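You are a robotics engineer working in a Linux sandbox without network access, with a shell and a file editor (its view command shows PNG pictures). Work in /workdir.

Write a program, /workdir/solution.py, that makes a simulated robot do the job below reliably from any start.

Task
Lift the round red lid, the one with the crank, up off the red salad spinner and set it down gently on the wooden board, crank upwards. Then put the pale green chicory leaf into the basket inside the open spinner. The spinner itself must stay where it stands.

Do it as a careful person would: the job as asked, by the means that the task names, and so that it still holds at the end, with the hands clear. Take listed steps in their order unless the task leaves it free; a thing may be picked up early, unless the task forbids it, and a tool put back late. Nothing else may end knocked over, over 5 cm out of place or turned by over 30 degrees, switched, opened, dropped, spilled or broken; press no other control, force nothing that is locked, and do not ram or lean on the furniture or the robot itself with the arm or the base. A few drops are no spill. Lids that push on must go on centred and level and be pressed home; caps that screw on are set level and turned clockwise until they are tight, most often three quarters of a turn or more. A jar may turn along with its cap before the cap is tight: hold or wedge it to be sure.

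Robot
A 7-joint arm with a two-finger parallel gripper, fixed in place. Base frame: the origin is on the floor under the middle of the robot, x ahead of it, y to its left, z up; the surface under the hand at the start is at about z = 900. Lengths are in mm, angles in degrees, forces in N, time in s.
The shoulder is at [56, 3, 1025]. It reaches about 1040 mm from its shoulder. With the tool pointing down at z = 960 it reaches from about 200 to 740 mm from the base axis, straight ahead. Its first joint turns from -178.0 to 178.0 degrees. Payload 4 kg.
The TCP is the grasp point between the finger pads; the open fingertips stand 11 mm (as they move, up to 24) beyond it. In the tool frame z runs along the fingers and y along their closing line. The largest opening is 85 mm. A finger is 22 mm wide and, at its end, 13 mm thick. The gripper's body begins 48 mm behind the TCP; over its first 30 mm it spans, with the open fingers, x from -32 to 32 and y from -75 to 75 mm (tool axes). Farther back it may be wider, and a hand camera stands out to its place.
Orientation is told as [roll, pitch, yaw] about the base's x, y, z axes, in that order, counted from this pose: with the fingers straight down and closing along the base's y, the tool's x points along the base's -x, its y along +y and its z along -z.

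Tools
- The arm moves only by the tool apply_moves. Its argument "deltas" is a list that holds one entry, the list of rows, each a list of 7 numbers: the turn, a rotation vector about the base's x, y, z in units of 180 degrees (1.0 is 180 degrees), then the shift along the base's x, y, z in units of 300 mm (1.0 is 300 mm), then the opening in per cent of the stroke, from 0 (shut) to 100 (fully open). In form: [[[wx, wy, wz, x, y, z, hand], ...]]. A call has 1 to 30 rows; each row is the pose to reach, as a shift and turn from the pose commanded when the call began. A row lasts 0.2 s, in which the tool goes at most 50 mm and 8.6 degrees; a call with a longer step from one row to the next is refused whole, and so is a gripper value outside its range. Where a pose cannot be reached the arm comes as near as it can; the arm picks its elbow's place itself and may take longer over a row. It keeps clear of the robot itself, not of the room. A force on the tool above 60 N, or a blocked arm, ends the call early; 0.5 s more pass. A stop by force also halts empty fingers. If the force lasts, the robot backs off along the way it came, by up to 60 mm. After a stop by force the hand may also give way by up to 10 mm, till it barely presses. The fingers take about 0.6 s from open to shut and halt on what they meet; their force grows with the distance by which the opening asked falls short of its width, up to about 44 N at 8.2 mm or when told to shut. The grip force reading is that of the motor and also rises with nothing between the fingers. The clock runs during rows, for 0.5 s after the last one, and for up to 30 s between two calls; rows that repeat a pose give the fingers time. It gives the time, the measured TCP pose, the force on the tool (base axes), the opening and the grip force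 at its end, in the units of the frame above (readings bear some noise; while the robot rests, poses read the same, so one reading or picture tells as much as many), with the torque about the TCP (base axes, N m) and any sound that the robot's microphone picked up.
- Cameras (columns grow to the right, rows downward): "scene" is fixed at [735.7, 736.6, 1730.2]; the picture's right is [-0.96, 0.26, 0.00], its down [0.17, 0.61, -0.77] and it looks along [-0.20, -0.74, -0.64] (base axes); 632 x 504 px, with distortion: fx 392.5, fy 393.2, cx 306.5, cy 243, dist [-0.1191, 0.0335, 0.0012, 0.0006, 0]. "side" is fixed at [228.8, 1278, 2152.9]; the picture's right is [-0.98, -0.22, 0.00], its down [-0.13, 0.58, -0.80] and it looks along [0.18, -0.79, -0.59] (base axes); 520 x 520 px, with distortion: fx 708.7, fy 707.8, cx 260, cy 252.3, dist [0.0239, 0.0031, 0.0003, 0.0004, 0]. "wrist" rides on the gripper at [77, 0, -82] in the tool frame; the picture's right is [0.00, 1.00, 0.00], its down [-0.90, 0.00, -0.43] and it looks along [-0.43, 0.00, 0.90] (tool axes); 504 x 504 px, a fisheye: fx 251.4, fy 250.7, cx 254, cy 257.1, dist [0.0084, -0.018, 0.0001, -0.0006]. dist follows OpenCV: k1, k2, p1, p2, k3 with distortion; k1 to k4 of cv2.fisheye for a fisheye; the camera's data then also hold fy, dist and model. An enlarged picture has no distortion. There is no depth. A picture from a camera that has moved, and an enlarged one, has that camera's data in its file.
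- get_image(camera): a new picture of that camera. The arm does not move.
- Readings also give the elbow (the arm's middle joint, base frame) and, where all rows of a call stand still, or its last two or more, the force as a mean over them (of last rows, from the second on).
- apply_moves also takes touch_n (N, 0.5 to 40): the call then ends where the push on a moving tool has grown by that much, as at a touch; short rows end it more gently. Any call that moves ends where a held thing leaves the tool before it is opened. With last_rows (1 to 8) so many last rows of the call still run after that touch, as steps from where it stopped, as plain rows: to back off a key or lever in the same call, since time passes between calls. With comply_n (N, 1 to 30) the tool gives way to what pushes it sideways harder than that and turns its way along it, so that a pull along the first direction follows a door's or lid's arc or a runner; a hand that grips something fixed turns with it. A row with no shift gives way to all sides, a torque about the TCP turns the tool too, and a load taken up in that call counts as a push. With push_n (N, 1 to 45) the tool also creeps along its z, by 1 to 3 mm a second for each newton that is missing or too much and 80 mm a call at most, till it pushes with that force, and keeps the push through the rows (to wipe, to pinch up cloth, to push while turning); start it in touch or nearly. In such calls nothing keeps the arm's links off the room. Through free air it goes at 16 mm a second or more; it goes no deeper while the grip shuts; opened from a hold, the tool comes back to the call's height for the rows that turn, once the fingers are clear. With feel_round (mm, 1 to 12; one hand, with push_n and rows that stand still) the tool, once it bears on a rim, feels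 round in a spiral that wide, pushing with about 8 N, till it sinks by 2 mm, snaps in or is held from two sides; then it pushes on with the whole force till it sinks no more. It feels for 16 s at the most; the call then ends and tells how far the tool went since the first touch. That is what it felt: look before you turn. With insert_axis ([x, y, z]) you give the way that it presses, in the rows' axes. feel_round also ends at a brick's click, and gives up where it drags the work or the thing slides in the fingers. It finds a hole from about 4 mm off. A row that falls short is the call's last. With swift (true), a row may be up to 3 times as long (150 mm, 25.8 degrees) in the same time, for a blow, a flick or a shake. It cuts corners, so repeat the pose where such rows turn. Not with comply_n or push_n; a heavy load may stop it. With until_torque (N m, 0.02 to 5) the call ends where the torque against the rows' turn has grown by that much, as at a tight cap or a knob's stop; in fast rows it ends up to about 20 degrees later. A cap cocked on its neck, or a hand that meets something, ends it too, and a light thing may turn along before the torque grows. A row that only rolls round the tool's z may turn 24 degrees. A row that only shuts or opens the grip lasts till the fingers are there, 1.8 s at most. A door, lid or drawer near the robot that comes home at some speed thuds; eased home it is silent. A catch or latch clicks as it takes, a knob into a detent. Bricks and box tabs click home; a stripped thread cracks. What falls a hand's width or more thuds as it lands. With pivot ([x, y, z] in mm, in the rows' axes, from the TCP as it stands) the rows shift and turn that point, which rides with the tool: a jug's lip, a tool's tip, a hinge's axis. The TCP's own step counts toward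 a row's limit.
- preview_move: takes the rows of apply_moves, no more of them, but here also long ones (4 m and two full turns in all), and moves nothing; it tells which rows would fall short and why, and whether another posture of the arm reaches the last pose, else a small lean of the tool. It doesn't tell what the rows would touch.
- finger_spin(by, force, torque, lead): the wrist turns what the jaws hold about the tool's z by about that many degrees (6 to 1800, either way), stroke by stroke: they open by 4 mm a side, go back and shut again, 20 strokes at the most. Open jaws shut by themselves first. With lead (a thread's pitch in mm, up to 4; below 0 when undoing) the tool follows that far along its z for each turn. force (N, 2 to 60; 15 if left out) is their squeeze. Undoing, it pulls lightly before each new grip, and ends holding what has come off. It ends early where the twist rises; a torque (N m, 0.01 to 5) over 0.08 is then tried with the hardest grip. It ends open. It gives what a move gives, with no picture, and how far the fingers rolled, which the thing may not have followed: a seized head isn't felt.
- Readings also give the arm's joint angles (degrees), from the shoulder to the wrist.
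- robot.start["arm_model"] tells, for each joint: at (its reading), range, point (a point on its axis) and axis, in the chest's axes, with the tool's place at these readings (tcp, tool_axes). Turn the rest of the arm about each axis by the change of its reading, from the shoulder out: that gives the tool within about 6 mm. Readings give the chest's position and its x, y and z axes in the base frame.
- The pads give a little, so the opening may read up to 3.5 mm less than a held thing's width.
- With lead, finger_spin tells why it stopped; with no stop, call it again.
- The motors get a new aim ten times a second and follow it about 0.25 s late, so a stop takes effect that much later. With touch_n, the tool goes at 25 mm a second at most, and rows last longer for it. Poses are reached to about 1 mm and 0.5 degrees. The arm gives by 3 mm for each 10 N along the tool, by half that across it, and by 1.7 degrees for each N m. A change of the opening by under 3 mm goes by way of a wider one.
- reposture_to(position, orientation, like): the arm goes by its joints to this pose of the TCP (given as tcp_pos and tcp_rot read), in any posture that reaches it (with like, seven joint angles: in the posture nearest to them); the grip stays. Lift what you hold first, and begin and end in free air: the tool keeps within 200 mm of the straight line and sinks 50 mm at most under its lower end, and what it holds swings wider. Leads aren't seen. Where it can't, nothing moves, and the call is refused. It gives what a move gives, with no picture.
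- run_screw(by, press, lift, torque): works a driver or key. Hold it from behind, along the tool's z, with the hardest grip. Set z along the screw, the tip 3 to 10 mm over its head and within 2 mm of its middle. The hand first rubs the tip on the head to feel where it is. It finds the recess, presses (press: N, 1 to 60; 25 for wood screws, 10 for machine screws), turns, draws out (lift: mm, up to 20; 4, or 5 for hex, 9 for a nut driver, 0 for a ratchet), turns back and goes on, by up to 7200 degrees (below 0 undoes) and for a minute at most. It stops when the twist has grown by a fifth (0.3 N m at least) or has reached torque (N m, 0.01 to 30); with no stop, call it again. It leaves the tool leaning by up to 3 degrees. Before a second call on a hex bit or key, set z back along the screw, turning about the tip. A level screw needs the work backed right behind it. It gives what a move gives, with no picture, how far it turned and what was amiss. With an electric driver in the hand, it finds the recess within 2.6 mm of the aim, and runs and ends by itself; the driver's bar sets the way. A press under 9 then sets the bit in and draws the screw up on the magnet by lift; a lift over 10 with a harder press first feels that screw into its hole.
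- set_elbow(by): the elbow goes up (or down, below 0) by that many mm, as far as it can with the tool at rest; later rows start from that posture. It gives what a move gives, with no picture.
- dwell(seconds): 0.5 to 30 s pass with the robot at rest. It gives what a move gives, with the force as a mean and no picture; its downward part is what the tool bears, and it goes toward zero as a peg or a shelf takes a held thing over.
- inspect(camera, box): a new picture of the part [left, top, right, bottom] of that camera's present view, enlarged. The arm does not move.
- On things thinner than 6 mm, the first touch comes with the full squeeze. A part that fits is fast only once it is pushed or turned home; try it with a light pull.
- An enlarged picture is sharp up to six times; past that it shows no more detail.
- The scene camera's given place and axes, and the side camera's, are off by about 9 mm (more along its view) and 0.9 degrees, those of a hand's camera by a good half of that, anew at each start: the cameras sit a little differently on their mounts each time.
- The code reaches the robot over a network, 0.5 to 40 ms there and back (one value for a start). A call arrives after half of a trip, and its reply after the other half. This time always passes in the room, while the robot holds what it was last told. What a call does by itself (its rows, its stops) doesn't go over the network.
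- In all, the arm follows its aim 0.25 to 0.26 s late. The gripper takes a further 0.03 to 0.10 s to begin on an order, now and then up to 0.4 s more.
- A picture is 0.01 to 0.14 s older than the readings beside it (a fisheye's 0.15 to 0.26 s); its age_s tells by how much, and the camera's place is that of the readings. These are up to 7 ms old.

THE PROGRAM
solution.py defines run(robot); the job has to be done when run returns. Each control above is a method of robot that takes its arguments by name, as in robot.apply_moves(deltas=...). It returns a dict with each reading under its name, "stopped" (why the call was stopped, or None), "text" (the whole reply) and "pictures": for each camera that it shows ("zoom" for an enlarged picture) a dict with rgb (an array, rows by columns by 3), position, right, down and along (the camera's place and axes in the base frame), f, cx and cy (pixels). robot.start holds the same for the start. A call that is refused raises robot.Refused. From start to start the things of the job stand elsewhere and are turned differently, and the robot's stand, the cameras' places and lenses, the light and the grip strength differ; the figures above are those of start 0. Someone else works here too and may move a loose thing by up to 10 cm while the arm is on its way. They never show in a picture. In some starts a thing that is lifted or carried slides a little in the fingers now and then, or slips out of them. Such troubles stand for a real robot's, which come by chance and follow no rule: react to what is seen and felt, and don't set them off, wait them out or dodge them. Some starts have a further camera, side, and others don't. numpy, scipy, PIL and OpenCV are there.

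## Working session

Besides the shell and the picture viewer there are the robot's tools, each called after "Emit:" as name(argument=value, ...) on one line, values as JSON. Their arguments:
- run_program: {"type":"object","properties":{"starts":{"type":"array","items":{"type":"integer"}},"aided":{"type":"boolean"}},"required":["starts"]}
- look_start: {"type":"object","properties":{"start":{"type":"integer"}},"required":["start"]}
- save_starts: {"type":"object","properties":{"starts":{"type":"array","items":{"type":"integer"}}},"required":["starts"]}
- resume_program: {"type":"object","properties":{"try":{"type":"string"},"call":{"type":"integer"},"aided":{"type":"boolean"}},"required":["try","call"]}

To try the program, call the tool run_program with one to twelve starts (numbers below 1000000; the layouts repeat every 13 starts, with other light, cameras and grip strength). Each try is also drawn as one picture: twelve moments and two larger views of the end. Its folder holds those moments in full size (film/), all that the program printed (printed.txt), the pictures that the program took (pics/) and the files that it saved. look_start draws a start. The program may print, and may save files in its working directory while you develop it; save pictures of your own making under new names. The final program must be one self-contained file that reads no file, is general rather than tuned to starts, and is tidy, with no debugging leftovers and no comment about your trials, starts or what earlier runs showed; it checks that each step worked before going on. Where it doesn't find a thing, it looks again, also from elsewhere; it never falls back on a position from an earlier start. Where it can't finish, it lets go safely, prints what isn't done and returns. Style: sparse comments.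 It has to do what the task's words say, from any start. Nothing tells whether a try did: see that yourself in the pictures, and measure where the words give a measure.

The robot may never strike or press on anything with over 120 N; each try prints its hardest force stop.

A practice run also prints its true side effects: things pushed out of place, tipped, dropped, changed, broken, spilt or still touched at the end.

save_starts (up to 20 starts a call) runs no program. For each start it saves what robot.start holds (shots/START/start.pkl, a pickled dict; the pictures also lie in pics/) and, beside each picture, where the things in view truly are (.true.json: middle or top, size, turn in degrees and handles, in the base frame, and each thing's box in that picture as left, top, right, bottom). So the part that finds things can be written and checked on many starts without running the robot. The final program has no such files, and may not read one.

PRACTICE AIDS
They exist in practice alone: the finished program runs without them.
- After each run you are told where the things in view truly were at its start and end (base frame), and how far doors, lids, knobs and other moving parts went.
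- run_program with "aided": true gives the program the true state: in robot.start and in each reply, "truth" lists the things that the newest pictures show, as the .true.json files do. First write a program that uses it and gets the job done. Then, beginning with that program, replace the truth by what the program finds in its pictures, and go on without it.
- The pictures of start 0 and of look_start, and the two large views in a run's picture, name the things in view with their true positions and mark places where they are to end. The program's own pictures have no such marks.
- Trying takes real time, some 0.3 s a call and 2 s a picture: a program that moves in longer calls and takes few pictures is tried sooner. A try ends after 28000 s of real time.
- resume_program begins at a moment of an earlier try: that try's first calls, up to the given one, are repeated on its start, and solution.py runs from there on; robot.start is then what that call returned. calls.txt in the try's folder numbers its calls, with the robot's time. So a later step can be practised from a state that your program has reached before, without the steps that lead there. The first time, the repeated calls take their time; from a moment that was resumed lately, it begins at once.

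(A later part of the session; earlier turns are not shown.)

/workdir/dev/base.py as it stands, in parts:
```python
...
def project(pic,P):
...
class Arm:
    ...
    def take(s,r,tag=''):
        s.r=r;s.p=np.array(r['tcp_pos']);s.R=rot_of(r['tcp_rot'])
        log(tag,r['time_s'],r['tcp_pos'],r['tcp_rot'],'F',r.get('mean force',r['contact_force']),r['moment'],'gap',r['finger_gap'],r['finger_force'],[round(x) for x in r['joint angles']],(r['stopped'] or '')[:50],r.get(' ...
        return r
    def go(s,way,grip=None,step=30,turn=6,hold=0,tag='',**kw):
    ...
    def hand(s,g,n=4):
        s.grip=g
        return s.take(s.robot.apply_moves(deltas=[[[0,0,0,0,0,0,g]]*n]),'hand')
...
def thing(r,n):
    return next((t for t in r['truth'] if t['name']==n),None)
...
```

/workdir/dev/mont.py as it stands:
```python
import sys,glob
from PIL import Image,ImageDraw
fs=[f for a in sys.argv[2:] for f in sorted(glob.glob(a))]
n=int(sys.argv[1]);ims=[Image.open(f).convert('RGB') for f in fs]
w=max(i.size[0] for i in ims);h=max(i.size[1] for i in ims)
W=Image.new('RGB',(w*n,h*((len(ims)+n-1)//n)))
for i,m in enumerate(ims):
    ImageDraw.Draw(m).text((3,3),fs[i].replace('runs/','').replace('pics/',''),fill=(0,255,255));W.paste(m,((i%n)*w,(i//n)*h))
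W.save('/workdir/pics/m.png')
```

```bash
cd /workdir; cut -c1-200 runs/008_start3/log.txt; python3 dev/mont.py 6 $(ls runs/008_start3/pics/*wrist.png runs/008_start3/pics/*zoom.png | sort| sed -n 2,30p); python3 -c "
from PIL import Image
i=Image.open('pics/m.png');i.resize((i.size[0]*2//3,i.size[1]*2//3),Image.LANCZOS).save('pics/m.png')"
```

```text
 0.0 [370.1, -51.1, 1129.3] [0.0, 0.0, 0.0] F [0.2, 0.1, 0.6] [0.02, 0.02, -0.01] gap 85.3 0.1 [62, 31, 117, 93, -28, 101, -127]  
up 1.2 [369.9, -50.4, 1218.8] [0.0, 0.0, 0.0] F [0.8, -0.3, -0.4] [0.0, 0.0, -0.03] gap 85.3 0.0 [63, 22, 112, 75, -22, 112, -138]  
like [-0. -3.  0. 70. -0. 83.  0.] 0.003133423811886977
posture 8.9 [479.6, -0.4, 1300.2] [0.0, 30.0, 180.0] F [0.2, 0.2, 0.2] [0.01, 0.01, 0.0] gap 85.3 0.2 [7, -4, 6, 70, 0, 83, 0]  
look 12.4 [628.5, -271.9, 1334.2] [0.2, 55.0, 170.3] F [0.7, -0.9, 0.5] [-0.01, -0.01, -0.01] gap 85.3 0.0 [-23, 12, 18, 65, -33, 56, 35]  
pre 14.2 [707.1, -311.3, 1281.5] [-1.7, 76.9, -171.6] F [-0.5, 0.6, 0.8] [0.01, 0.03, 0.0] gap 85.3 0.1 [-54, 28, -14, 71, -73, 50, 90]  
pre 16.1 [766.1, -300.2, 1248.3] [1.4, 77.0, -168.9] F [0.4, 0.0, 0.0] [-0.04, 0.05, -0.01] gap 51.1 0.1 [-49, 34, -15, 67, -74, 44, 92]  
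touch 18.9 [766.7, -300.2, 1237.1] [0.0, 77.3, -170.2] F [0.6, 0.8, 0.0] [0.02, -0.03, -0.01] gap 51.1 0.0 [-49, 35, -16, 69, -76, 43, 95] stopped in row 11: the force on the tool changed b 
hand 20.6 [766.2, -300.3, 1237.6] [0.2, 77.5, -169.8] F [0.18, 0.02, 1.84] [-0.02, -0.16, -0.01] gap 33.5 35.1 [-49, 35, -16, 69, -76, 43, 95]  
   rel spinner lid [  9.8   1.3 -54.6] 0
lift 22.9 [765.8, -302.0, 1249.3] [0.1, 76.4, -169.9] F [0.07, 0.03, -7.44] [-0.04, 0.17, 0.03] gap 33.3 34.7 [-48, 34, -14, 66, -72, 44, 90]  
   rel spinner lid [  9.2   2.  -55.3] 1
lift 24.6 [766.0, -299.8, 1287.7] [-0.1, 77.1, -170.0] F [0.23, -0.14, -7.27] [-0.06, 0.21, 0.01] gap 33.3 34.9 [-47, 33, -12, 61, -69, 47, 83]  
   rel spinner lid [  9.    1.8 -54.7] 0
carry 30.4 [649.9, 171.7, 1287.4] [-0.2, 77.1, -170.1] F [-0.16, 0.47, -7.49] [-0.07, 0.18, 0.02] gap 33.1 35.0 [-40, 9, -70, 103, -76, -21, 79]  
   rel spinner lid [  5.1   0.3 -64.4] 6
down 33.4 [650.4, 174.1, 1049.9] [0.4, 77.0, -169.6] F [0.06, 0.02, -6.4] [-0.02, -0.21, -0.01] gap 33.1 34.6 [-20, 43, -62, 128, -29, -68, 47]  
   rel spinner lid [  4.6   0.9 -66.9] 6
touch 36.5 [651.2, 171.8, 1033.3] [-0.1, 76.9, -170.1] F [-1.8, -0.1, -2.9] [0.05, -0.22, 0.0] gap 33.1 34.6 [-19, 46, -61, 128, -27, -70, 46] stopped in row 13: the force on the tool changed b 
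 37.7 [651.2, 171.8, 1033.3] [-0.1, 76.8, -170.1] F [-0.4, -0.15, -3.87] [-0.05, 0.05, 0.0] gap 33.1 34.3 [-19, 46, -61, 128, -27, -70, 47]  
   rel spinner lid [ 10.8   2.2 -68.3] 0
hand 39.9 [651.1, 171.4, 1032.2] [0.0, 77.0, -170.0] F [-0.01, 0.03, -0.47] [0.0, -0.03, -0.03] gap 51.3 0.1 [-19, 46, -60, 128, -26, -71, 46]  
off 41.1 [642.0, 169.6, 1071.8] [0.1, 76.9, -170.0] F [-0.5, -0.2, 0.0] [-0.01, 0.01, -0.02] gap 51.3 0.1 [-23, 39, -64, 128, -32, -65, 48]  
off 43.5 [640.3, 171.1, 1193.1] [-0.2, 50.2, -170.3] F [0.8, 0.6, 0.2] [-0.01, -0.02, 0.03] gap 51.3 0.1 [-34, 27, -84, 90, -114, -52, 125]  
like [  17.   17.   20.   71.   -6.   93. -133.] 0.023359335831990333
posture 57.2 [495.7, 28.0, 1129.7] [0.0, 0.1, 45.0] F [0.2, 0.5, 0.3] [0.02, 0.01, -0.01] gap 51.3 0.1 [16, 17, 19, 71, -5, 92, -134]  
leaf 58.6 [466.9, 29.6, 1022.3] [0.0, 0.0, 45.0] F [0.0, 0.0, 0.0] [0.03, -0.02, -0.02] gap 68.0 0.0 [18, 15, 18, 94, -5, 72, -134]  
leaf 59.7 [465.3, 26.5, 933.2] [0.1, 0.1, 44.9] F [-0.7, 0.1, 0.2] [0.02, -0.02, 0.02] gap 68.0 0.1 [17, 21, 18, 104, -7, 56, -131]  
touch 63.0 [466.4, 27.7, 916.7] [0.0, 0.1, 45.0] F [-0.6, 0.4, 0.1] [0.01, 0.0, 0.03] gap 68.0 0.4 [16, 22, 17, 106, -8, 54, -131] stopped in row 13: the force on the tool changed b 
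back 63.7 [465.5, 28.2, 919.9] [0.0, 0.0, 45.0] F [0.1, 0.5, 0.5] [0.0, 0.0, -0.02] gap 68.0 0.0 [17, 22, 17, 106, -8, 54, -131]  
hand 65.2 [465.5, 28.3, 921.9] [0.0, -0.2, 45.0] F [-0.56, 0.37, 2.76] [-0.02, 0.03, -0.04] gap 44.1 0.0 [17, 21, 17, 106, -8, 54, -131]  
hand 66.7 [465.2, 28.7, 922.4] [0.0, -0.2, 45.0] F [-1.51, 0.71, 5.34] [-0.06, 0.07, -0.01] gap 40.4 0.7 [17, 21, 17, 106, -8, 54, -131]  
hand 68.2 [465.6, 28.6, 922.7] [0.0, -0.1, 45.0] F [-1.57, 0.63, 5.12] [-0.01, 0.05, 0.0] gap 38.5 2.4 [17, 21, 17, 105, -8, 54, -131]  
hand 69.8 [465.6, 28.4, 922.8] [0.0, -0.2, 45.0] F [0.0, 0.89, 4.37] [0.01, 0.03, 0.05] gap 38.5 13.9 [17, 21, 17, 105, -8, 54, -131]  
   rel chicory leaf [  0.4  -0.4 -15.8] 11
lift 71.1 [465.7, 26.8, 959.8] [0.0, -0.1, 45.0] F [0.5, 0.4, 0.2] [0.02, 0.01, -0.03] gap 38.5 13.4 [17, 18, 18, 102, -7, 61, -132]  
   rel chicory leaf [  0.3  -0.8 -15.8] 11
lift 73.1 [486.9, 28.9, 1151.8] [0.0, -0.2, 45.0] F [0.6, 0.3, -0.9] [0.01, 0.04, 0.02] gap 36.8 9.3 [17, 16, 20, 69, -5, 96, -134]  
   rel chicory leaf [  1.1  -0.9 -15.8] 17
roll 77.8 [559.1, -99.9, 1248.1] [0.0, 30.1, 157.3] F [0.7, -0.9, -0.4] [0.02, -0.01, 0.01] gap 36.8 10.1 [-1, 7, 7, 69, 7, 74, -15]  
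   rel chicory leaf [  7.9  -2.1 -13.1] 37
over 79.2 [611.0, -158.3, 1247.8] [-0.1, 33.7, 157.1] F [0.2, -3.1, -1.5] [0.26, -0.07, 0.2] gap 33.4 0.1 [-7, 13, 10, 64, 2, 70, -8] stopped in row 5: the held thing left the tool; th 
   rel chicory leaf [  16.    63.3 -341.8] 27
in 83.0 [766.5, -291.8, 1130.3] [0.0, 32.0, 157.6] F [-0.2, 0.3, -0.5] [-0.01, 0.04, 0.0] gap 33.4 0.1 [-20, 44, 8, 34, -7, 70, 3]  
in 87.8 [776.7, -298.8, 1028.9] [0.2, 20.8, 157.3] F [-0.3, 0.3, -0.1] [0.03, 0.01, 0.01] gap 33.4 0.1 [-22, 59, 8, 16, -8, 84, 1]  
in 90.7 [775.9, -298.3, 970.2] [-0.3, 16.1, 157.1] F [-1.7, 0.8, 1.1] [0.0, -0.03, -0.02] gap 33.4 0.0 [-22, 65, 8, 12, -8, 87, 1]  
in 93.2 [776.1, -298.2, 950.3] [0.1, 15.3, 157.7] F [0.1, 0.3, 0.3] [0.02, 0.01, 0.02] gap 33.4 0.4 [-22, 66, 8, 15, -8, 84, 2] stopped in row 9: the force on the tool changed by 
   rel chicory leaf [-149.1  203.2  -44.3] 27
hand 94.8 [776.1, -298.3, 950.3] [0.1, 15.3, 157.7] F [-0.13, 0.12, 0.02] [0.02, 0.0, -0.04] gap 55.1 0.1 [-22, 66, 8, 15, -8, 84, 2]  
out 99.5 [728.6, -279.9, 1238.4] [-0.4, 41.7, 157.1] F [-0.7, 0.3, -0.9] [-0.03, -0.04, 0.04] gap 55.1 0.0 [-20, 31, 8, 44, -6, 64, 3]  
[{'name': 'inside of the spinner basket', 'top': [776.0, -298.0, 926.0], 'size': [150.0, 150.0], 'yaw': -135.0}, {'name': 'spinner basket', 'centre': [776.0, -298.0, 1005.0], 'moves': 'turns', 'axis':
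```

View /workdir/pics/m.png

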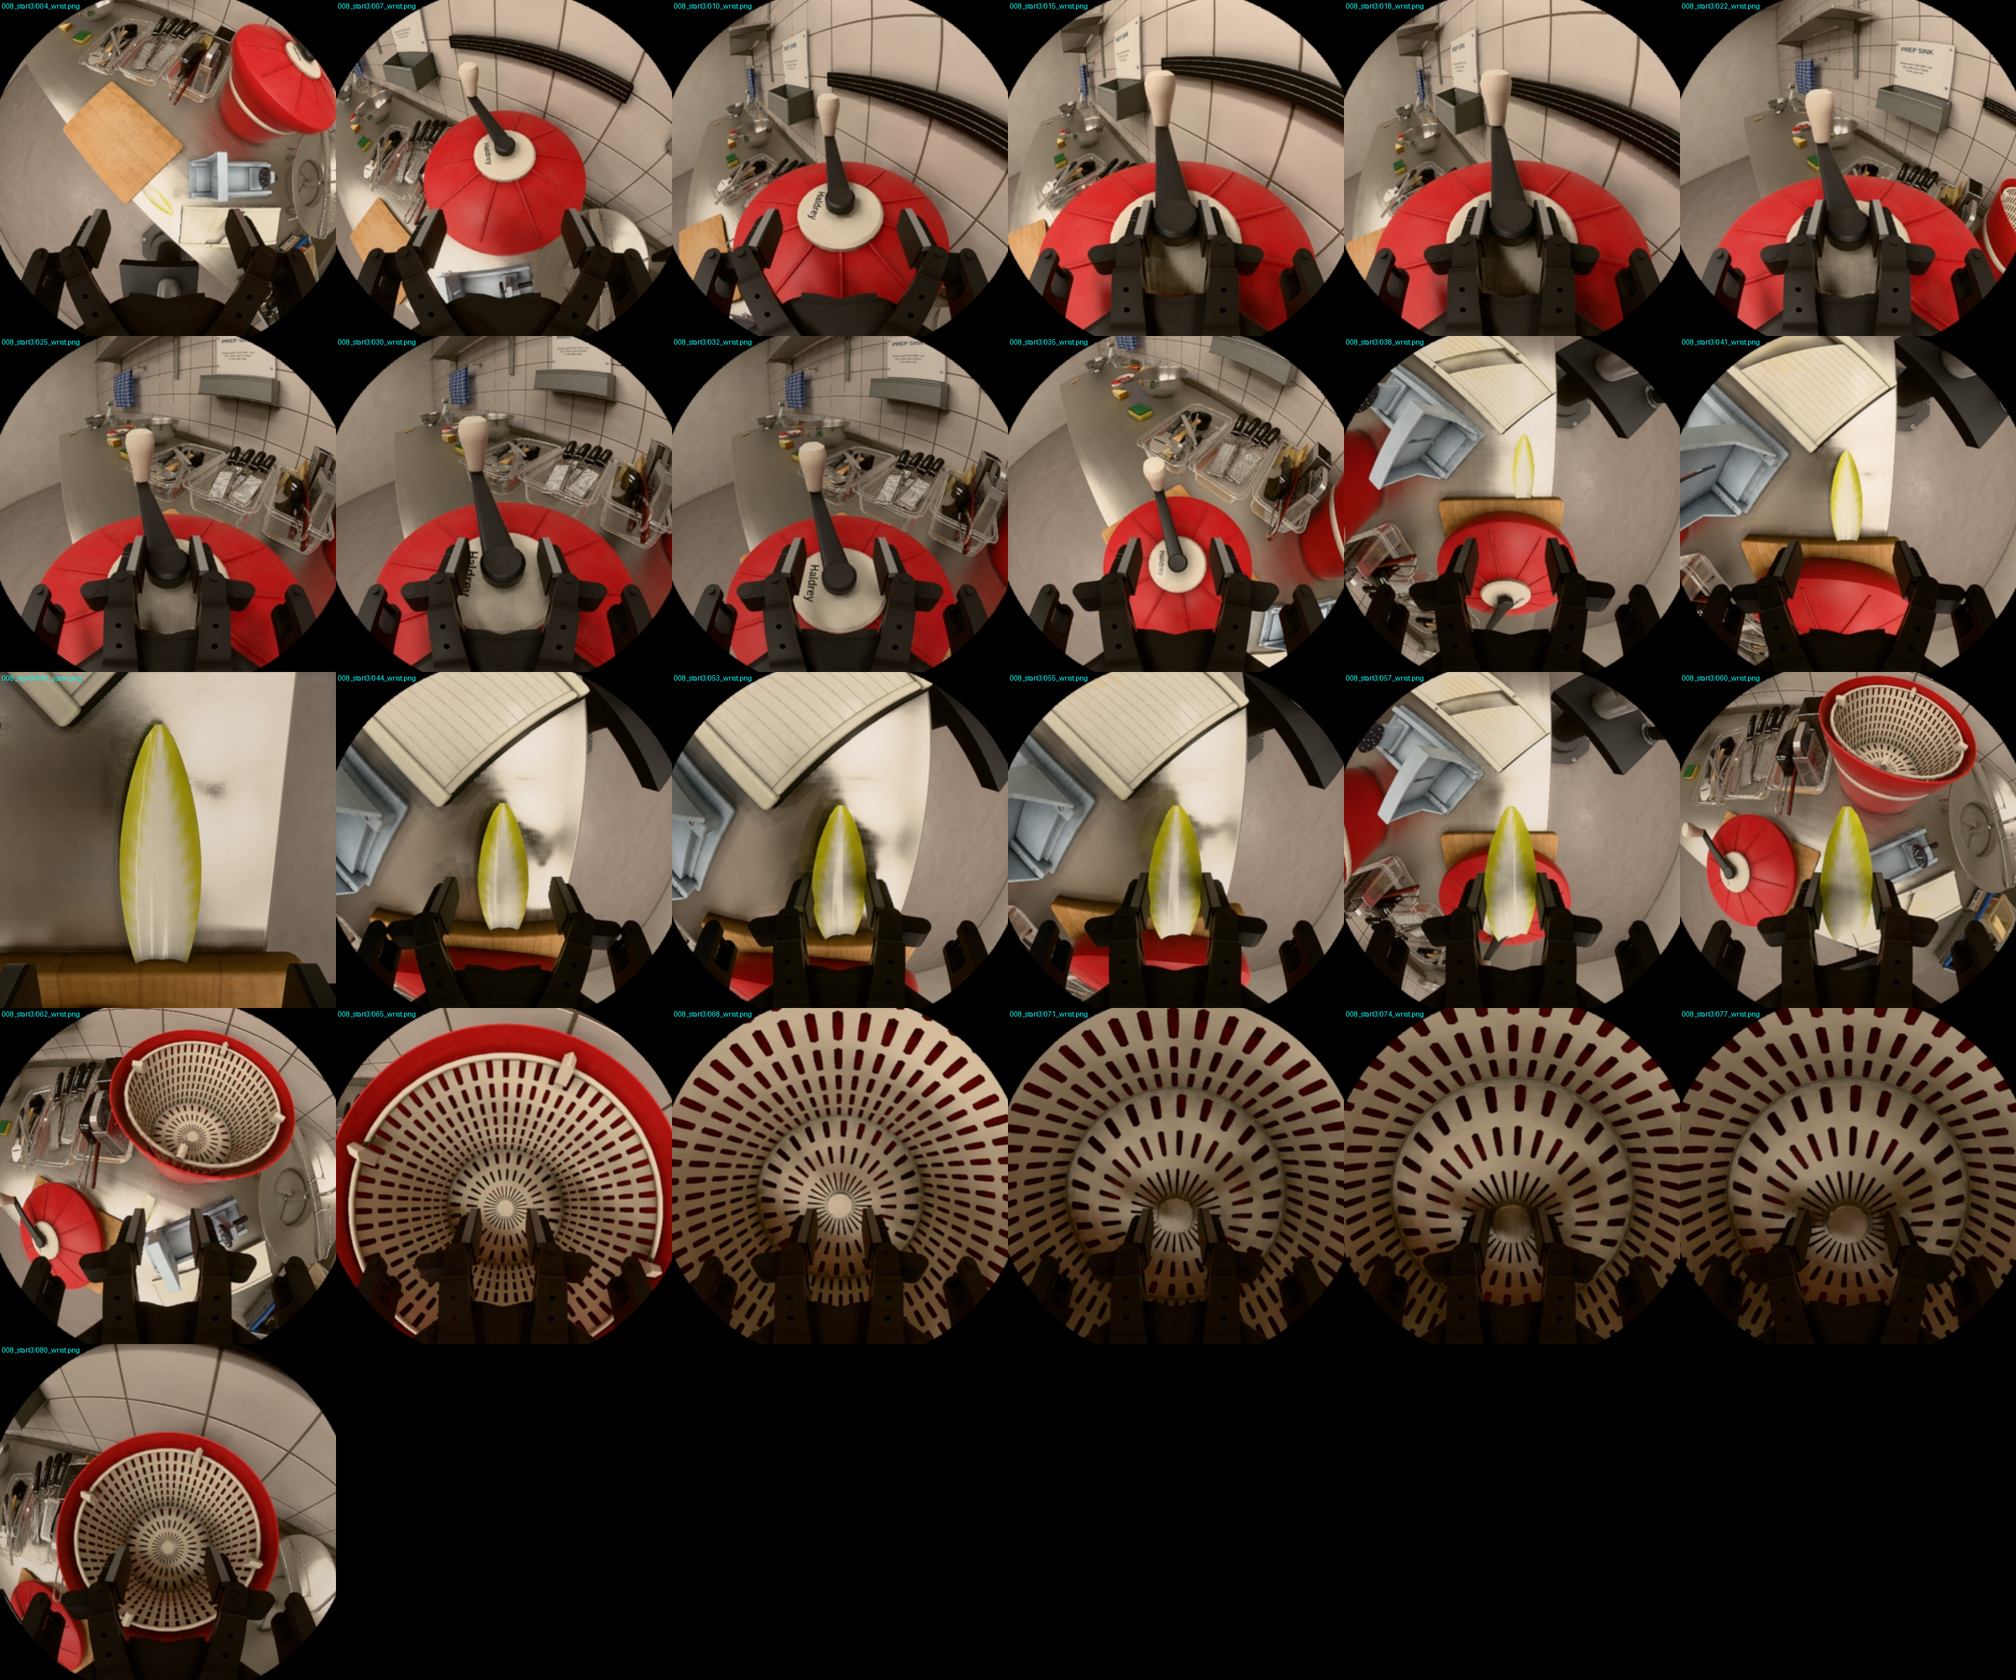

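```bash
cd /workdir/dev; head -20 ../runs/008_start3/calls.txt | tr '\n' ';'; cat > e6.py <<'E'
def run(robot):
    a=Arm(robot);a.grip=0
    def rel(n='spinner lid'):
        t=thing(a.r,n);c=thing(a.r,'spinner crank')
        if t: print(a.r['time_s'],a.p.round(),(np.array(t['centre'])-a.p).round(1),t.get('tilt'),(np.array(c['handles'][0])-a.p).round(1)[2],a.r['finger_gap'],a.r['finger_force'])
    p=a.p.copy();R=a.R
    for k in range(2):
        a.take(robot.dwell(seconds=8));rel()
    for k in range(24):
        r=a.go([(p+[-8*(k%2==0),50*(k%2==0),0],R)],step=25);rel()
        if r['stopped']:break
E
cat base.py e6.py > ../solution.py
```

```text
1 1.2 s apply_moves;2 8.9 s reposture_to;3 8.9 s get_image;4 8.9 s get_image;5 12.4 s apply_moves;6 12.4 s get_image;7 14.2 s apply_moves;8 14.2 s get_image;9 16.1 s apply_moves;10 18.9 s apply_moves;11 20.6 s apply_moves;12 20.6 s get_image;13 22.9 s apply_moves;14 24.6 s apply_moves;15 24.6 s get_image;16 24.7 s get_image;17 30.4 s apply_moves;18 30.4 s get_image;19 30.5 s get_image;20 33.4 s apply_moves;
```

Emit:
resume_program(try="008_start3", call=15, aided=true)

```text
start 3: the program ran to its end; ended at 70 s after 26 calls; force stops 0; side effects: spinner crank is still touched; picture: runs/009_start3/film.png
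truly, at the start (base frame, mm): spinner lid middle [776.0, -299.0, 1183.0], turned -141.0 degrees; board top [668.0, 166.0, 922.0], turned -135.0 degrees; chicory leaf middle [466.0, 28.0, 907.0], turned -135.0 degrees; flat slicer frame middle [378.0, -204.0, 917.0], turned -94.0 degrees; spiral slicer frame middle [534.0, -200.0, 980.0], turned -90.0 degrees; slicer crank middle [529.0, -269.0, 1004.0], turned to 0.0 degrees (shut 0.0, open 360.0); slicer carriage middle [529.0, -271.0, 951.0], slid to 0.0 (shut 0.0, open 95.0); left stacking bar middle [249.0, -354.0, 988.0], turned to -0.0 degrees (shut 0.0, open 175.0); black tamper middle [198.0, -346.0, 1055.0], turned -135.0 degrees; narrow plating ring middle [167.0, -290.0, 929.0], turned -135.0 degrees; shallow pull-out bin middle [480.0, -76.0, 748.0], slid to 0.0 (shut 0.0, open 220.0); wooden board middle [668.0, 166.0, 911.0], turned -135.0 degrees; steel pudding mould middle [116.0, -331.0, 935.0], turned -135.0 degrees; piping nozzle middle [116.0, -331.0, 929.0], turned -135.0 degrees; red nozzle case middle [184.0, -393.0, 943.0], turned -135.0 degrees; deep pull-out bin middle [569.0, 12.0, 736.0], slid to 0.0 (shut 0.0, open 220.0)
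truly, at the end (base frame, mm): spinner lid middle [772.0, -298.0, 1215.0], turned -108.0 degrees; board top [668.0, 166.0, 922.0], turned -135.0 degrees; chicory leaf middle [466.0, 28.0, 907.0], turned -135.0 degrees; spinner crank middle [865.0, -255.0, 1290.0], turned to -25.4 degrees (shut 0.0, open 360.0); salad spinner middle [776.0, -298.0, 1031.0], turned -135.0 degrees; tall box grater middle [947.0, -167.0, 999.0], turned 153.0 degrees; slicer crank middle [529.0, -269.0, 1004.0], turned to 0.0 degrees (shut 0.0, open 360.0); handled box grater middle [855.0, -117.0, 1003.0], turned 153.0 degrees; worn spatula middle [901.0, -105.0, 995.0], turned -28.0 degrees; cream spatula middle [934.0, -115.0, 961.0], turned -26.0 degrees; slicer carriage middle [529.0, -271.0, 951.0], slid to 0.0 (shut 0.0, open 95.0); black scoop middle [869.0, -56.0, 980.0], turned -24.0 degrees; mill crank middle [507.0, -541.0, 1066.0], turned to -0.0 degrees (shut 0.0, open 360.0); food mill middle [503.0, -492.0, 993.0], turned 173.0 degrees; scoop tub middle [941.0, -125.0, 937.0], turned -29.0 degrees; spiral slicer frame middle [534.0, -200.0, 980.0], turned -90.0 degrees
truly, parts that move: slicer crank turns from 0 (shut) to 360 (open) degrees: 0 at the start, 0 to 0 on the way, 0 at the end; slicer carriage slides from 0 (shut) to 95 (open) mm: 0 at the start, 0 to 0 on the way, 0 at the end; left stacking bar turns from 0 (shut) to 175 (open) degrees: -0 at the start, -0 to -0 on the way, -0 at the end; shallow pull-out bin slides from 0 (shut) to 220 (open) mm: 0 at the start, 0 to 0 on the way, 0 at the end; deep pull-out bin slides from 0 (shut) to 220 (open) mm: 0 at the start, 0 to 0 on the way, 0 at the end; spinner crank turns from 0 (shut) to 360 (open) degrees: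 -0 at the start, -25.4 to 2.1 on the way, -25.4 at the end; mill crank turns from 0 (shut) to 360 (open) degrees: -0 at the start, -0 to -0 on the way, -0 at the end
32.9 [ 766. -299. 1287.] [  9.7   2.  -55. ] 0 49.0 33.3 34.8
41.4 [ 766. -299. 1287.] [  9.7   2.  -55. ] 0 49.0 33.3 34.7
42.5 [ 758. -250. 1287.] [  9.9   1.7 -55.4] 0 48.6 33.3 35.3
43.6 [ 767. -300. 1288.] [  6.8   1.6 -57.3] 3 38.7 33.3 34.7
44.7 [ 759. -248. 1288.] [  7.3   0.8 -57.8] 3 38.2 33.3 34.8
45.8 [ 765. -298. 1285.] [  7.7   1.4 -57.2] 2 39.8 33.3 34.5
46.8 [ 758. -250. 1288.] [  6.4   0.9 -59.5] 4 32.5 32.6 34.5
47.7 [ 766. -298. 1289.] [  6.9   1.1 -59.7] 4 32.3 32.6 34.6
48.6 [ 759. -247. 1287.] [  6.3   1.4 -59.8] 4 32.2 32.6 34.8
49.7 [ 767. -302. 1287.] [  7.1   1.1 -60. ] 4 34.0 32.6 35.3
50.9 [ 757. -249. 1287.] [  4.    0.2 -64.4] 7 21.6 32.6 35.3
52.1 [ 768. -299. 1287.] [  4.9   0.9 -64.4] 6 22.6 32.6 34.8
54.0 [ 757. -248. 1287.] [  5.1   0.2 -66.3] 6 21.7 32.6 34.8
55.2 [ 766. -298. 1287.] [  5.4   0.5 -66.7] 6 22.3 32.6 34.7
56.4 [ 759. -249. 1287.] [  5.2   0.8 -66.1] 6 21.9 32.6 35.2
57.6 [ 766. -299. 1289.] [  5.3   1.2 -66.6] 6 22.4 32.6 34.7
59.4 [ 758. -251. 1286.] [  6.    0.7 -67. ] 5 23.0 32.6 34.9
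60.5 [ 766. -299. 1287.] [  6.4   1.2 -72.3] 4 21.7 32.6 34.2
61.6 [ 760. -247. 1287.] [  6.3   1.2 -72.4] 4 21.6 32.6 35.1
62.9 [ 766. -300. 1288.] [  6.5   1.1 -72.5] 4 21.5 32.6 34.8
64.0 [ 759. -249. 1287.] [  6.9   0.4 -71.9] 4 21.1 32.6 35.0
65.3 [ 766. -298. 1287.] [  6.3   1.4 -71.9] 3 22.1 32.6 34.5
66.2 [ 757. -250. 1288.] [  6.2   0.6 -72.1] 4 21.9 32.6 34.9
67.3 [ 767. -298. 1288.] [  6.9   0.7 -72.5] 3 22.5 32.6 35.0
68.2 [ 759. -249. 1286.] [  6.8   1.3 -72. ] 3 22.0 32.6 34.7
70.1 [ 765. -299. 1287.] [  6.9   1.4 -72.2] 3 22.8 32.6 34.9
```

```bash
cd /workdir/dev; cat > e7.py <<'E'
def run(robot):
    a=Arm(robot);a.grip=62
    def rel(n='spinner lid'):
        t=thing(a.r,n);c=thing(a.r,'spinner crank')
        if t: print(a.r['time_s'],(np.array(t['centre'])-a.p).round(1),t.get('tilt'),(np.array(c['handles'][0])-a.p).round(1)[2],a.r['finger_gap'],a.r['finger_force'])
    robot.get_image(camera='wrist')
    a.hand(0);print(a.p);rel()
    R=a.R
    a.go([(a.p+[0,0,70],R)],step=8);rel()
    p=a.p.copy()
    for k in range(12):
        r=a.go([(p+[-8*(k%2==0),60*(k%2==0),0],R)],step=20);rel()
        if r['stopped']:break
E
cat base.py e7.py > ../solution.py
```

```text
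(no output)
```

Emit:
resume_program(try="004_start0", call=4, aided=true)

```text
start 0: the program ran to its end; ended at 39 s after 15 calls; force stops 0; side effects: spinner crank is still touched; picture: runs/010_start0/film.png
truly, at the start (base frame, mm): spinner lid middle [776.0, -299.0, 1183.0], turned -141.0 degrees; board top [668.0, 166.0, 922.0], turned -135.0 degrees; chicory leaf middle [466.0, 28.0, 907.0], turned -135.0 degrees; flat slicer frame middle [378.0, -204.0, 917.0], turned -94.0 degrees; spiral slicer frame middle [534.0, -200.0, 980.0], turned -90.0 degrees; slicer crank middle [529.0, -269.0, 1004.0], turned to 0.0 degrees (shut 0.0, open 360.0); slicer carriage middle [529.0, -271.0, 951.0], slid to 0.0 (shut 0.0, open 95.0); left stacking bar middle [249.0, -354.0, 988.0], turned to -0.0 degrees (shut 0.0, open 175.0); black tamper middle [198.0, -346.0, 1055.0], turned -135.0 degrees; narrow plating ring middle [167.0, -290.0, 929.0], turned -135.0 degrees; shallow pull-out bin middle [480.0, -76.0, 748.0], slid to 0.0 (shut 0.0, open 220.0); wooden board middle [668.0, 166.0, 911.0], turned -135.0 degrees; steel pudding mould middle [116.0, -331.0, 935.0], turned -135.0 degrees; piping nozzle middle [116.0, -331.0, 929.0], turned -135.0 degrees; deep pull-out bin middle [569.0, 12.0, 736.0], slid to 0.0 (shut 0.0, open 220.0)
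truly, at the end (base frame, mm): spinner lid middle [774.0, -303.0, 1244.0], turned -138.0 degrees; board top [668.0, 166.0, 922.0], turned -135.0 degrees; chicory leaf middle [466.0, 28.0, 907.0], turned -135.0 degrees; spinner crank middle [871.0, -265.0, 1318.0], turned to 1.4 degrees (shut 0.0, open 360.0); spinner basket middle [776.0, -298.0, 1005.0], turned to 0.0 degrees (shut 0.0, open 360.0); salad spinner middle [776.0, -298.0, 1031.0], turned -135.0 degrees; tall box grater middle [947.0, -167.0, 999.0], turned 153.0 degrees; slicer crank middle [529.0, -269.0, 1004.0], turned to 0.0 degrees (shut 0.0, open 360.0); handled box grater middle [855.0, -117.0, 1003.0], turned 153.0 degrees; worn spatula middle [901.0, -105.0, 995.0], turned -28.0 degrees; cream spatula middle [934.0, -115.0, 961.0], turned -26.0 degrees; mill crank middle [507.0, -541.0, 1066.0], turned to -0.0 degrees (shut 0.0, open 360.0); black scoop middle [869.0, -56.0, 980.0], turned -24.0 degrees; slicer carriage middle [529.0, -271.0, 951.0], slid to 0.0 (shut 0.0, open 95.0)
truly, parts that move: slicer crank turns from 0 (shut) to 360 (open) degrees: 0 at the start, 0 to 0 on the way, 0 at the end; slicer carriage slides from 0 (shut) to 95 (open) mm: 0 at the start, 0 to 0 on the way, 0 at the end; left stacking bar turns from 0 (shut) to 175 (open) degrees: -0 at the start, -0 to -0 on the way, -0 at the end; shallow pull-out bin slides from 0 (shut) to 220 (open) mm: 0 at the start, 0 to 0 on the way, 0 at the end; deep pull-out bin slides from 0 (shut) to 220 (open) mm: 0 at the start, 0 to 0 on the way, 0 at the end; spinner crank turns from 0 (shut) to 360 (open) degrees: -0 at the start, -0.5 to 1.4 on the way, 1.4 at the end; mill crank turns from 0 (shut) to 360 (open) degrees: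 -0 at the start, -0 to -0 on the way, -0 at the end; spinner basket turns from 0 (shut) to 360 (open) degrees: 0 at the start, 0 to 0 on the way, 0 at the end
[ 769.6 -300.4 1239.7]
17.3 [  6.4   1.4 -56.7] 0 46.3 33.0 44.1
20.6 [  6.    1.1 -56.3] 0 46.7 33.0 44.0
22.0 [  6.4   1.3 -56.2] 0 46.8 33.0 44.0
24.1 [  7.2   0.8 -56.8] 0 47.2 33.0 44.0
25.4 [  6.2   1.7 -56.8] 0 46.2 33.0 43.5
26.7 [  6.3   0.9 -56.6] 0 46.4 33.0 43.3
28.8 [  4.1   0.4 -59.1] 2 37.9 33.0 43.8
30.7 [  5.3   0.7 -58.8] 2 39.2 33.0 43.7
32.8 [  4.3   0.8 -58.9] 2 39.1 33.0 44.2
34.2 [  4.5   0.8 -59.6] 2 39.4 33.0 43.6
35.3 [  4.2   0.4 -59.4] 2 38.6 33.0 44.1
36.6 [  4.8   1.1 -59.3] 2 38.7 33.0 43.7
38.0 [  4.4   0.9 -64.7] 4 28.3 33.0 43.5
39.3 [  4.    0.  -64.8] 4 29.2 33.0 43.7
```

```bash
cd /workdir/dev; sed -i "s/    robot.get_image(camera='wrist')/    robot.get_image(camera='wrist');a.take(robot.dwell(seconds=3.3))/" e7.py; cat base.py e7.py > ../solution.py
```

```text
(no output)
```

Emit:
resume_program(try="004_start0", call=5, aided=true)

```text
start 0: the program ran to its end; ended at 41 s after 16 calls; force stops 0; side effects: spinner crank is still touched; picture: runs/011_start0/film.png
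truly, at the start (base frame, mm): spinner lid middle [776.0, -299.0, 1183.0], turned -141.0 degrees; board top [668.0, 166.0, 922.0], turned -135.0 degrees; chicory leaf middle [466.0, 28.0, 907.0], turned -135.0 degrees; flat slicer frame middle [378.0, -204.0, 917.0], turned -94.0 degrees; spiral slicer frame middle [534.0, -200.0, 980.0], turned -90.0 degrees; slicer crank middle [529.0, -269.0, 1004.0], turned to 0.0 degrees (shut 0.0, open 360.0); slicer carriage middle [529.0, -271.0, 951.0], slid to 0.0 (shut 0.0, open 95.0); left stacking bar middle [249.0, -354.0, 988.0], turned to -0.0 degrees (shut 0.0, open 175.0); black tamper middle [198.0, -346.0, 1055.0], turned -135.0 degrees; narrow plating ring middle [167.0, -290.0, 929.0], turned -135.0 degrees; shallow pull-out bin middle [480.0, -76.0, 748.0], slid to 0.0 (shut 0.0, open 220.0); wooden board middle [668.0, 166.0, 911.0], turned -135.0 degrees; steel pudding mould middle [116.0, -331.0, 935.0], turned -135.0 degrees; piping nozzle middle [116.0, -331.0, 929.0], turned -135.0 degrees; deep pull-out bin middle [569.0, 12.0, 736.0], slid to 0.0 (shut 0.0, open 220.0)
truly, at the end (base frame, mm): spinner lid middle [772.0, -298.0, 1245.0], turned -137.0 degrees; board top [668.0, 166.0, 922.0], turned -135.0 degrees; chicory leaf middle [466.0, 28.0, 907.0], turned -135.0 degrees; spinner crank middle [868.0, -260.0, 1319.0], turned to 1.3 degrees (shut 0.0, open 360.0); spinner basket middle [776.0, -298.0, 1005.0], turned to 0.0 degrees (shut 0.0, open 360.0); salad spinner middle [776.0, -298.0, 1031.0], turned -135.0 degrees; tall box grater middle [947.0, -167.0, 999.0], turned 153.0 degrees; handled box grater middle [855.0, -117.0, 1003.0], turned 153.0 degrees; slicer crank middle [529.0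, -269.0, 1004.0], turned to 0.0 degrees (shut 0.0, open 360.0); worn spatula middle [901.0, -105.0, 995.0], turned -28.0 degrees; cream spatula middle [934.0, -115.0, 961.0], turned -26.0 degrees; black scoop middle [869.0, -56.0, 980.0], turned -24.0 degrees; mill crank middle [507.0, -541.0, 1066.0], turned to -0.0 degrees (shut 0.0, open 360.0); slicer carriage middle [529.0, -271.0, 951.0], slid to 0.0 (shut 0.0, open 95.0)
truly, parts that move: slicer crank turns from 0 (shut) to 360 (open) degrees: 0 at the start, 0 to 0 on the way, 0 at the end; slicer carriage slides from 0 (shut) to 95 (open) mm: 0 at the start, 0 to 0 on the way, 0 at the end; left stacking bar turns from 0 (shut) to 175 (open) degrees: -0 at the start, -0 to -0 on the way, -0 at the end; shallow pull-out bin slides from 0 (shut) to 220 (open) mm: 0 at the start, 0 to 0 on the way, 0 at the end; deep pull-out bin slides from 0 (shut) to 220 (open) mm: 0 at the start, 0 to 0 on the way, 0 at the end; spinner crank turns from 0 (shut) to 360 (open) degrees: -0 at the start, -0.2 to 1.3 on the way, 1.3 at the end; mill crank turns from 0 (shut) to 360 (open) degrees: -0 at the start, -0 to -0 on the way, -0 at the end; spinner basket turns from 0 (shut) to 360 (open) degrees: 0 at the start, 0 to 0 on the way, 0 at the end
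[ 770.2 -300.8 1241.3]
22.0 [  5.8   0.8 -58.3] 0 44.7 33.1 44.1
25.1 [  5.3   1.1 -58.8] 0 44.2 33.1 44.0
26.4 [  6.    1.8 -58.8] 0 44.2 33.1 43.7
27.7 [  5.6   0.9 -58.3] 0 44.7 33.1 43.4
29.8 [  5.2   0.9 -58.2] 0 43.8 33.1 43.7
30.9 [  6.3   1.5 -59. ] 0 44.0 33.1 44.0
32.2 [  3.8   1.1 -60.7] 2 38.3 33.1 43.3
33.5 [  4.6   0.5 -60.3] 2 37.7 33.1 43.7
34.7 [  3.3   1.  -60.8] 2 37.2 33.1 44.1
35.8 [  3.8   1.2 -60.8] 2 37.2 33.1 44.0
37.1 [  3.6   1.4 -60.2] 2 36.8 33.1 44.0
39.0 [  3.8   0.9 -60.4] 2 38.6 33.1 43.3
40.1 [  1.9   0.9 -66.1] 5 25.9 32.8 43.2
41.2 [  2.6   0.9 -65.4] 4 27.6 32.8 44.1
```

```bash
cd /workdir/dev; sed -n 30,46p ../runs/008_start3/calls.txt | tr '\n' ';'; cat > e8.py <<'E'
def run(robot):
    a=Arm(robot);a.grip=80
    def rel(n='chicory leaf'):
        t=thing(a.r,n)
        if t: print(a.r['time_s'],(np.array(t['centre'])-a.p).round(1),t.get('tilt'),t['yaw'],t['foot_top_z'],a.r['finger_gap'],a.r['finger_force'],a.r['contact_force'][2])
    def zoom():
        robot.inspect(camera='wrist',box=[170,190,340,410])
        u,v=project(S,a.p-[0,0,10])[0]
        robot.inspect(camera='scene',box=[u-40,v-35,u+40,v+35])
    S=robot.get_image(camera='scene')['pictures']['scene']
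    robot.get_image(camera='wrist')
    R=a.R
    a.go([([466,28,935],R)],grip=58,hold=2);rel()
    a.go([([466,28,915],R)],step=1.5,touch_n=2);rel();print(a.p)
    a.go([(a.p+[0,0,2.5],R)]);rel();print(a.p)
    zoom()
    for g in (50,45,40,30,0):
        a.hand(g);rel()
        if g in (40,0):zoom()
    a.go([(a.p+[0,0,20],R)],step=8);rel()
    p=a.p.copy()
    for k in range(20):
        r=a.go([(p+[0,0,60*(k%2==0)],R)],step=20);rel()
        if r['stopped']:break
    zoom()
E
cat base.py e8.py > ../solution.py
```

```text
30 57.2 s reposture_to;31 57.2 s get_image;32 57.2 s get_image;33 58.6 s apply_moves;34 58.6 s get_image;35 58.6 s inspect;36 59.7 s apply_moves;37 59.8 s get_image;38 63.0 s apply_moves;39 63.7 s apply_moves;40 65.2 s apply_moves;41 66.7 s apply_moves;42 68.2 s apply_moves;43 69.8 s apply_moves;44 69.8 s get_image;45 71.1 s apply_moves;46 71.1 s get_image;
```

Emit:
resume_program(try="008_start3", call=34, aided=true)

```text
start 3: the program ran to its end; ended at 99 s after 39 calls; force stops 0; side effects: chicory leaf is still touched; picture: runs/012_start3/film.png
truly, at the start (base frame, mm): spinner lid middle [776.0, -299.0, 1183.0], turned -141.0 degrees; board top [668.0, 166.0, 922.0], turned -135.0 degrees; chicory leaf middle [466.0, 28.0, 907.0], turned -135.0 degrees; flat slicer frame middle [378.0, -204.0, 917.0], turned -94.0 degrees; spiral slicer frame middle [534.0, -200.0, 980.0], turned -90.0 degrees; slicer crank middle [529.0, -269.0, 1004.0], turned to 0.0 degrees (shut 0.0, open 360.0); slicer carriage middle [529.0, -271.0, 951.0], slid to 0.0 (shut 0.0, open 95.0); left stacking bar middle [249.0, -354.0, 988.0], turned to -0.0 degrees (shut 0.0, open 175.0); black tamper middle [198.0, -346.0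, 1055.0], turned -135.0 degrees; narrow plating ring middle [167.0, -290.0, 929.0], turned -135.0 degrees; shallow pull-out bin middle [480.0, -76.0, 748.0], slid to 0.0 (shut 0.0, open 220.0); wooden board middle [668.0, 166.0, 911.0], turned -135.0 degrees; steel pudding mould middle [116.0, -331.0, 935.0], turned -135.0 degrees; piping nozzle middle [116.0, -331.0, 929.0], turned -135.0 degrees; red nozzle case middle [184.0, -393.0, 943.0], turned -135.0 degrees; deep pull-out bin middle [569.0, 12.0, 736.0], slid to 0.0 (shut 0.0, open 220.0)
truly, at the end (base frame, mm): spinner lid middle [661.0, 174.0, 965.0], turned -139.0 degrees; board top [668.0, 166.0, 922.0], turned -135.0 degrees; chicory leaf middle [469.0, 30.0, 926.0], turned -135.0 degrees; spiral slicer frame middle [534.0, -200.0, 980.0], turned -90.0 degrees; shallow pull-out bin middle [480.0, -76.0, 748.0], slid to 0.0 (shut 0.0, open 220.0); deep pull-out bin middle [569.0, 12.0, 736.0], slid to 0.0 (shut 0.0, open 220.0); wooden board middle [668.0, 166.0, 911.0], turned -135.0 degrees; flat slicer frame middle [378.0, -204.0, 917.0], turned -94.0 degrees; slicer carriage middle [529.0, -271.0, 951.0], slid to 0.0 (shut 0.0, open 95.0); slicer crank middle [529.0, -269.0, 1004.0], turned to 0.0 degrees (shut 0.0, open 360.0); spinner crank middle [755.0, 205.0, 1045.0], turned to -1.3 degrees (shut 0.0, open 360.0); handled box grater middle [855.0, -117.0, 1003.0], turned 153.0 degrees; narrow plating ring middle [167.0, -290.0, 929.0], turned -135.0 degrees; left stacking bar middle [249.0, -354.0, 988.0], turned to -0.0 degrees (shut 0.0, open 175.0)
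truly, parts that move: slicer crank turns from 0 (shut) to 360 (open) degrees: 0 at the start, 0 to 0 on the way, 0 at the end; slicer carriage slides from 0 (shut) to 95 (open) mm: 0 at the start, 0 to 0 on the way, 0 at the end; left stacking bar turns from 0 (shut) to 175 (open) degrees: -0 at the start, -0 to -0 on the way, -0 at the end; shallow pull-out bin slides from 0 (shut) to 220 (open) mm: 0 at the start, 0 to 0 on the way, 0 at the end; deep pull-out bin slides from 0 (shut) to 220 (open) mm: 0 at the start, 0 to 0 on the way, 0 at the end; spinner crank turns from 0 (shut) to 360 (open) degrees: -0.1 at the start, -1.6 to -0.1 on the way, -1.3 at the end; spinner basket turns from 0 (shut) to 360 (open) degrees: 0 at the start, 0 to 0 on the way, 0 at the end; mill crank turns from 0 (shut) to 360 (open) degrees: -0 at the start, -0 to -0 on the way, -0 at the end
60.2 [  0.4   1.1 -27.4] 1 -135.0 [899.0, 915.0] 49.6 0.1 -0.4
62.8 [  0.3   0.3 -13.8] 1 -135.0 [899.0, 915.0] 49.6 0.0 0.5
[465.7  27.7 920.8]
63.5 [  0.2   0.4 -16.2] 1 -135.0 [899.0, 915.0] 49.6 0.0 0.8
[465.8  27.6 923.2]
65.1 [  0.2   0.4 -16.2] 1 -135.0 [899.0, 915.0] 42.3 0.1 -0.2
66.6 [  0.2   0.4 -16.2] 1 -135.0 [899.0, 915.0] 38.6 0.7 0.5
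68.2 [  0.2   0.4 -16.3] 1 -135.0 [899.0, 915.0] 38.6 16.9 1.2
69.6 [  0.1   0.4 -16.3] 1 -135.0 [899.0, 915.0] 38.6 33.8 2.0
70.9 [  0.1   0.4 -16.3] 1 -135.0 [899.0, 915.0] 38.6 33.5 2.4
72.2 [  0.4   0.6 -16.6] 1 -135.0 [919.0, 935.0] 38.6 34.0 0.2
74.1 [ -0.5   0.5 -17. ] 1 -135.0 [977.0, 994.0] 38.6 33.7 -0.2
75.4 [ -0.3   0.1 -16.5] 1 -135.0 [920.0, 936.0] 38.6 33.7 -0.3
76.5 [  0.   -0.1 -17. ] 1 -135.0 [978.0, 994.0] 38.6 33.9 -1.3
77.6 [  0.    0.3 -16.7] 1 -135.0 [918.0, 934.0] 38.6 33.8 1.0
78.9 [  0.2   0.  -17.2] 1 -135.0 [980.0, 996.0] 38.6 33.4 -0.1
80.2 [  1.9   1.9 -17. ] 2 -134.0 [919.0, 936.0] 38.4 32.2 0.0
81.4 [  2.3   1.3 -16.9] 2 -134.0 [978.0, 995.0] 38.4 32.1 0.1
82.6 [  2.8   2.2 -17.2] 3 -134.0 [916.0, 934.0] 38.0 30.9 -0.3
84.0 [  2.9   2.9 -17. ] 3 -134.0 [979.0, 997.0] 38.0 31.2 0.5
85.4 [  3.3   1.9 -16.9] 3 -134.0 [918.0, 936.0] 38.0 30.8 0.7
86.6 [  2.7   2.  -16.3] 3 -134.0 [978.0, 996.0] 38.0 30.3 -0.6
87.8 [  2.5   1.6 -16.7] 3 -134.0 [917.0, 935.0] 38.0 30.9 -0.2
89.2 [  2.4   1.9 -16.6] 3 -134.0 [979.0, 997.0] 38.0 30.9 -0.4
90.6 [  3.2   2.  -16.3] 3 -134.0 [918.0, 935.0] 38.0 31.0 0.1
92.0 [  2.4   2.  -17.3] 3 -134.0 [977.0, 995.0] 38.0 31.1 0.0
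93.8 [  2.5   2.4 -16.5] 3 -134.0 [919.0, 937.0] 38.0 30.6 -0.7
95.1 [  2.7   2.8 -16.4] 3 -134.0 [978.0, 996.0] 38.0 30.8 -0.8
96.2 [  4.3   3.8 -17.4] 4 -135.0 [916.0, 936.0] 37.8 28.9 -0.3
97.7 [  4.    3.5 -17. ] 4 -135.0 [977.0, 997.0] 37.8 29.5 -0.5
99.0 [  4.    3.3 -17. ] 4 -135.0 [916.0, 936.0] 37.8 29.8 0.0
```

```bash
cd /workdir; python3 dev/mont.py 4 'runs/012_start3/pics/*zoom.png'; python3 -c "
from PIL import Image
i=Image.open('pics/m.png');i.resize((i.size[0]*2//3,i.size[1]*2//3),Image.LANCZOS).save('pics/m.png')"
```

```text
(no output)
```

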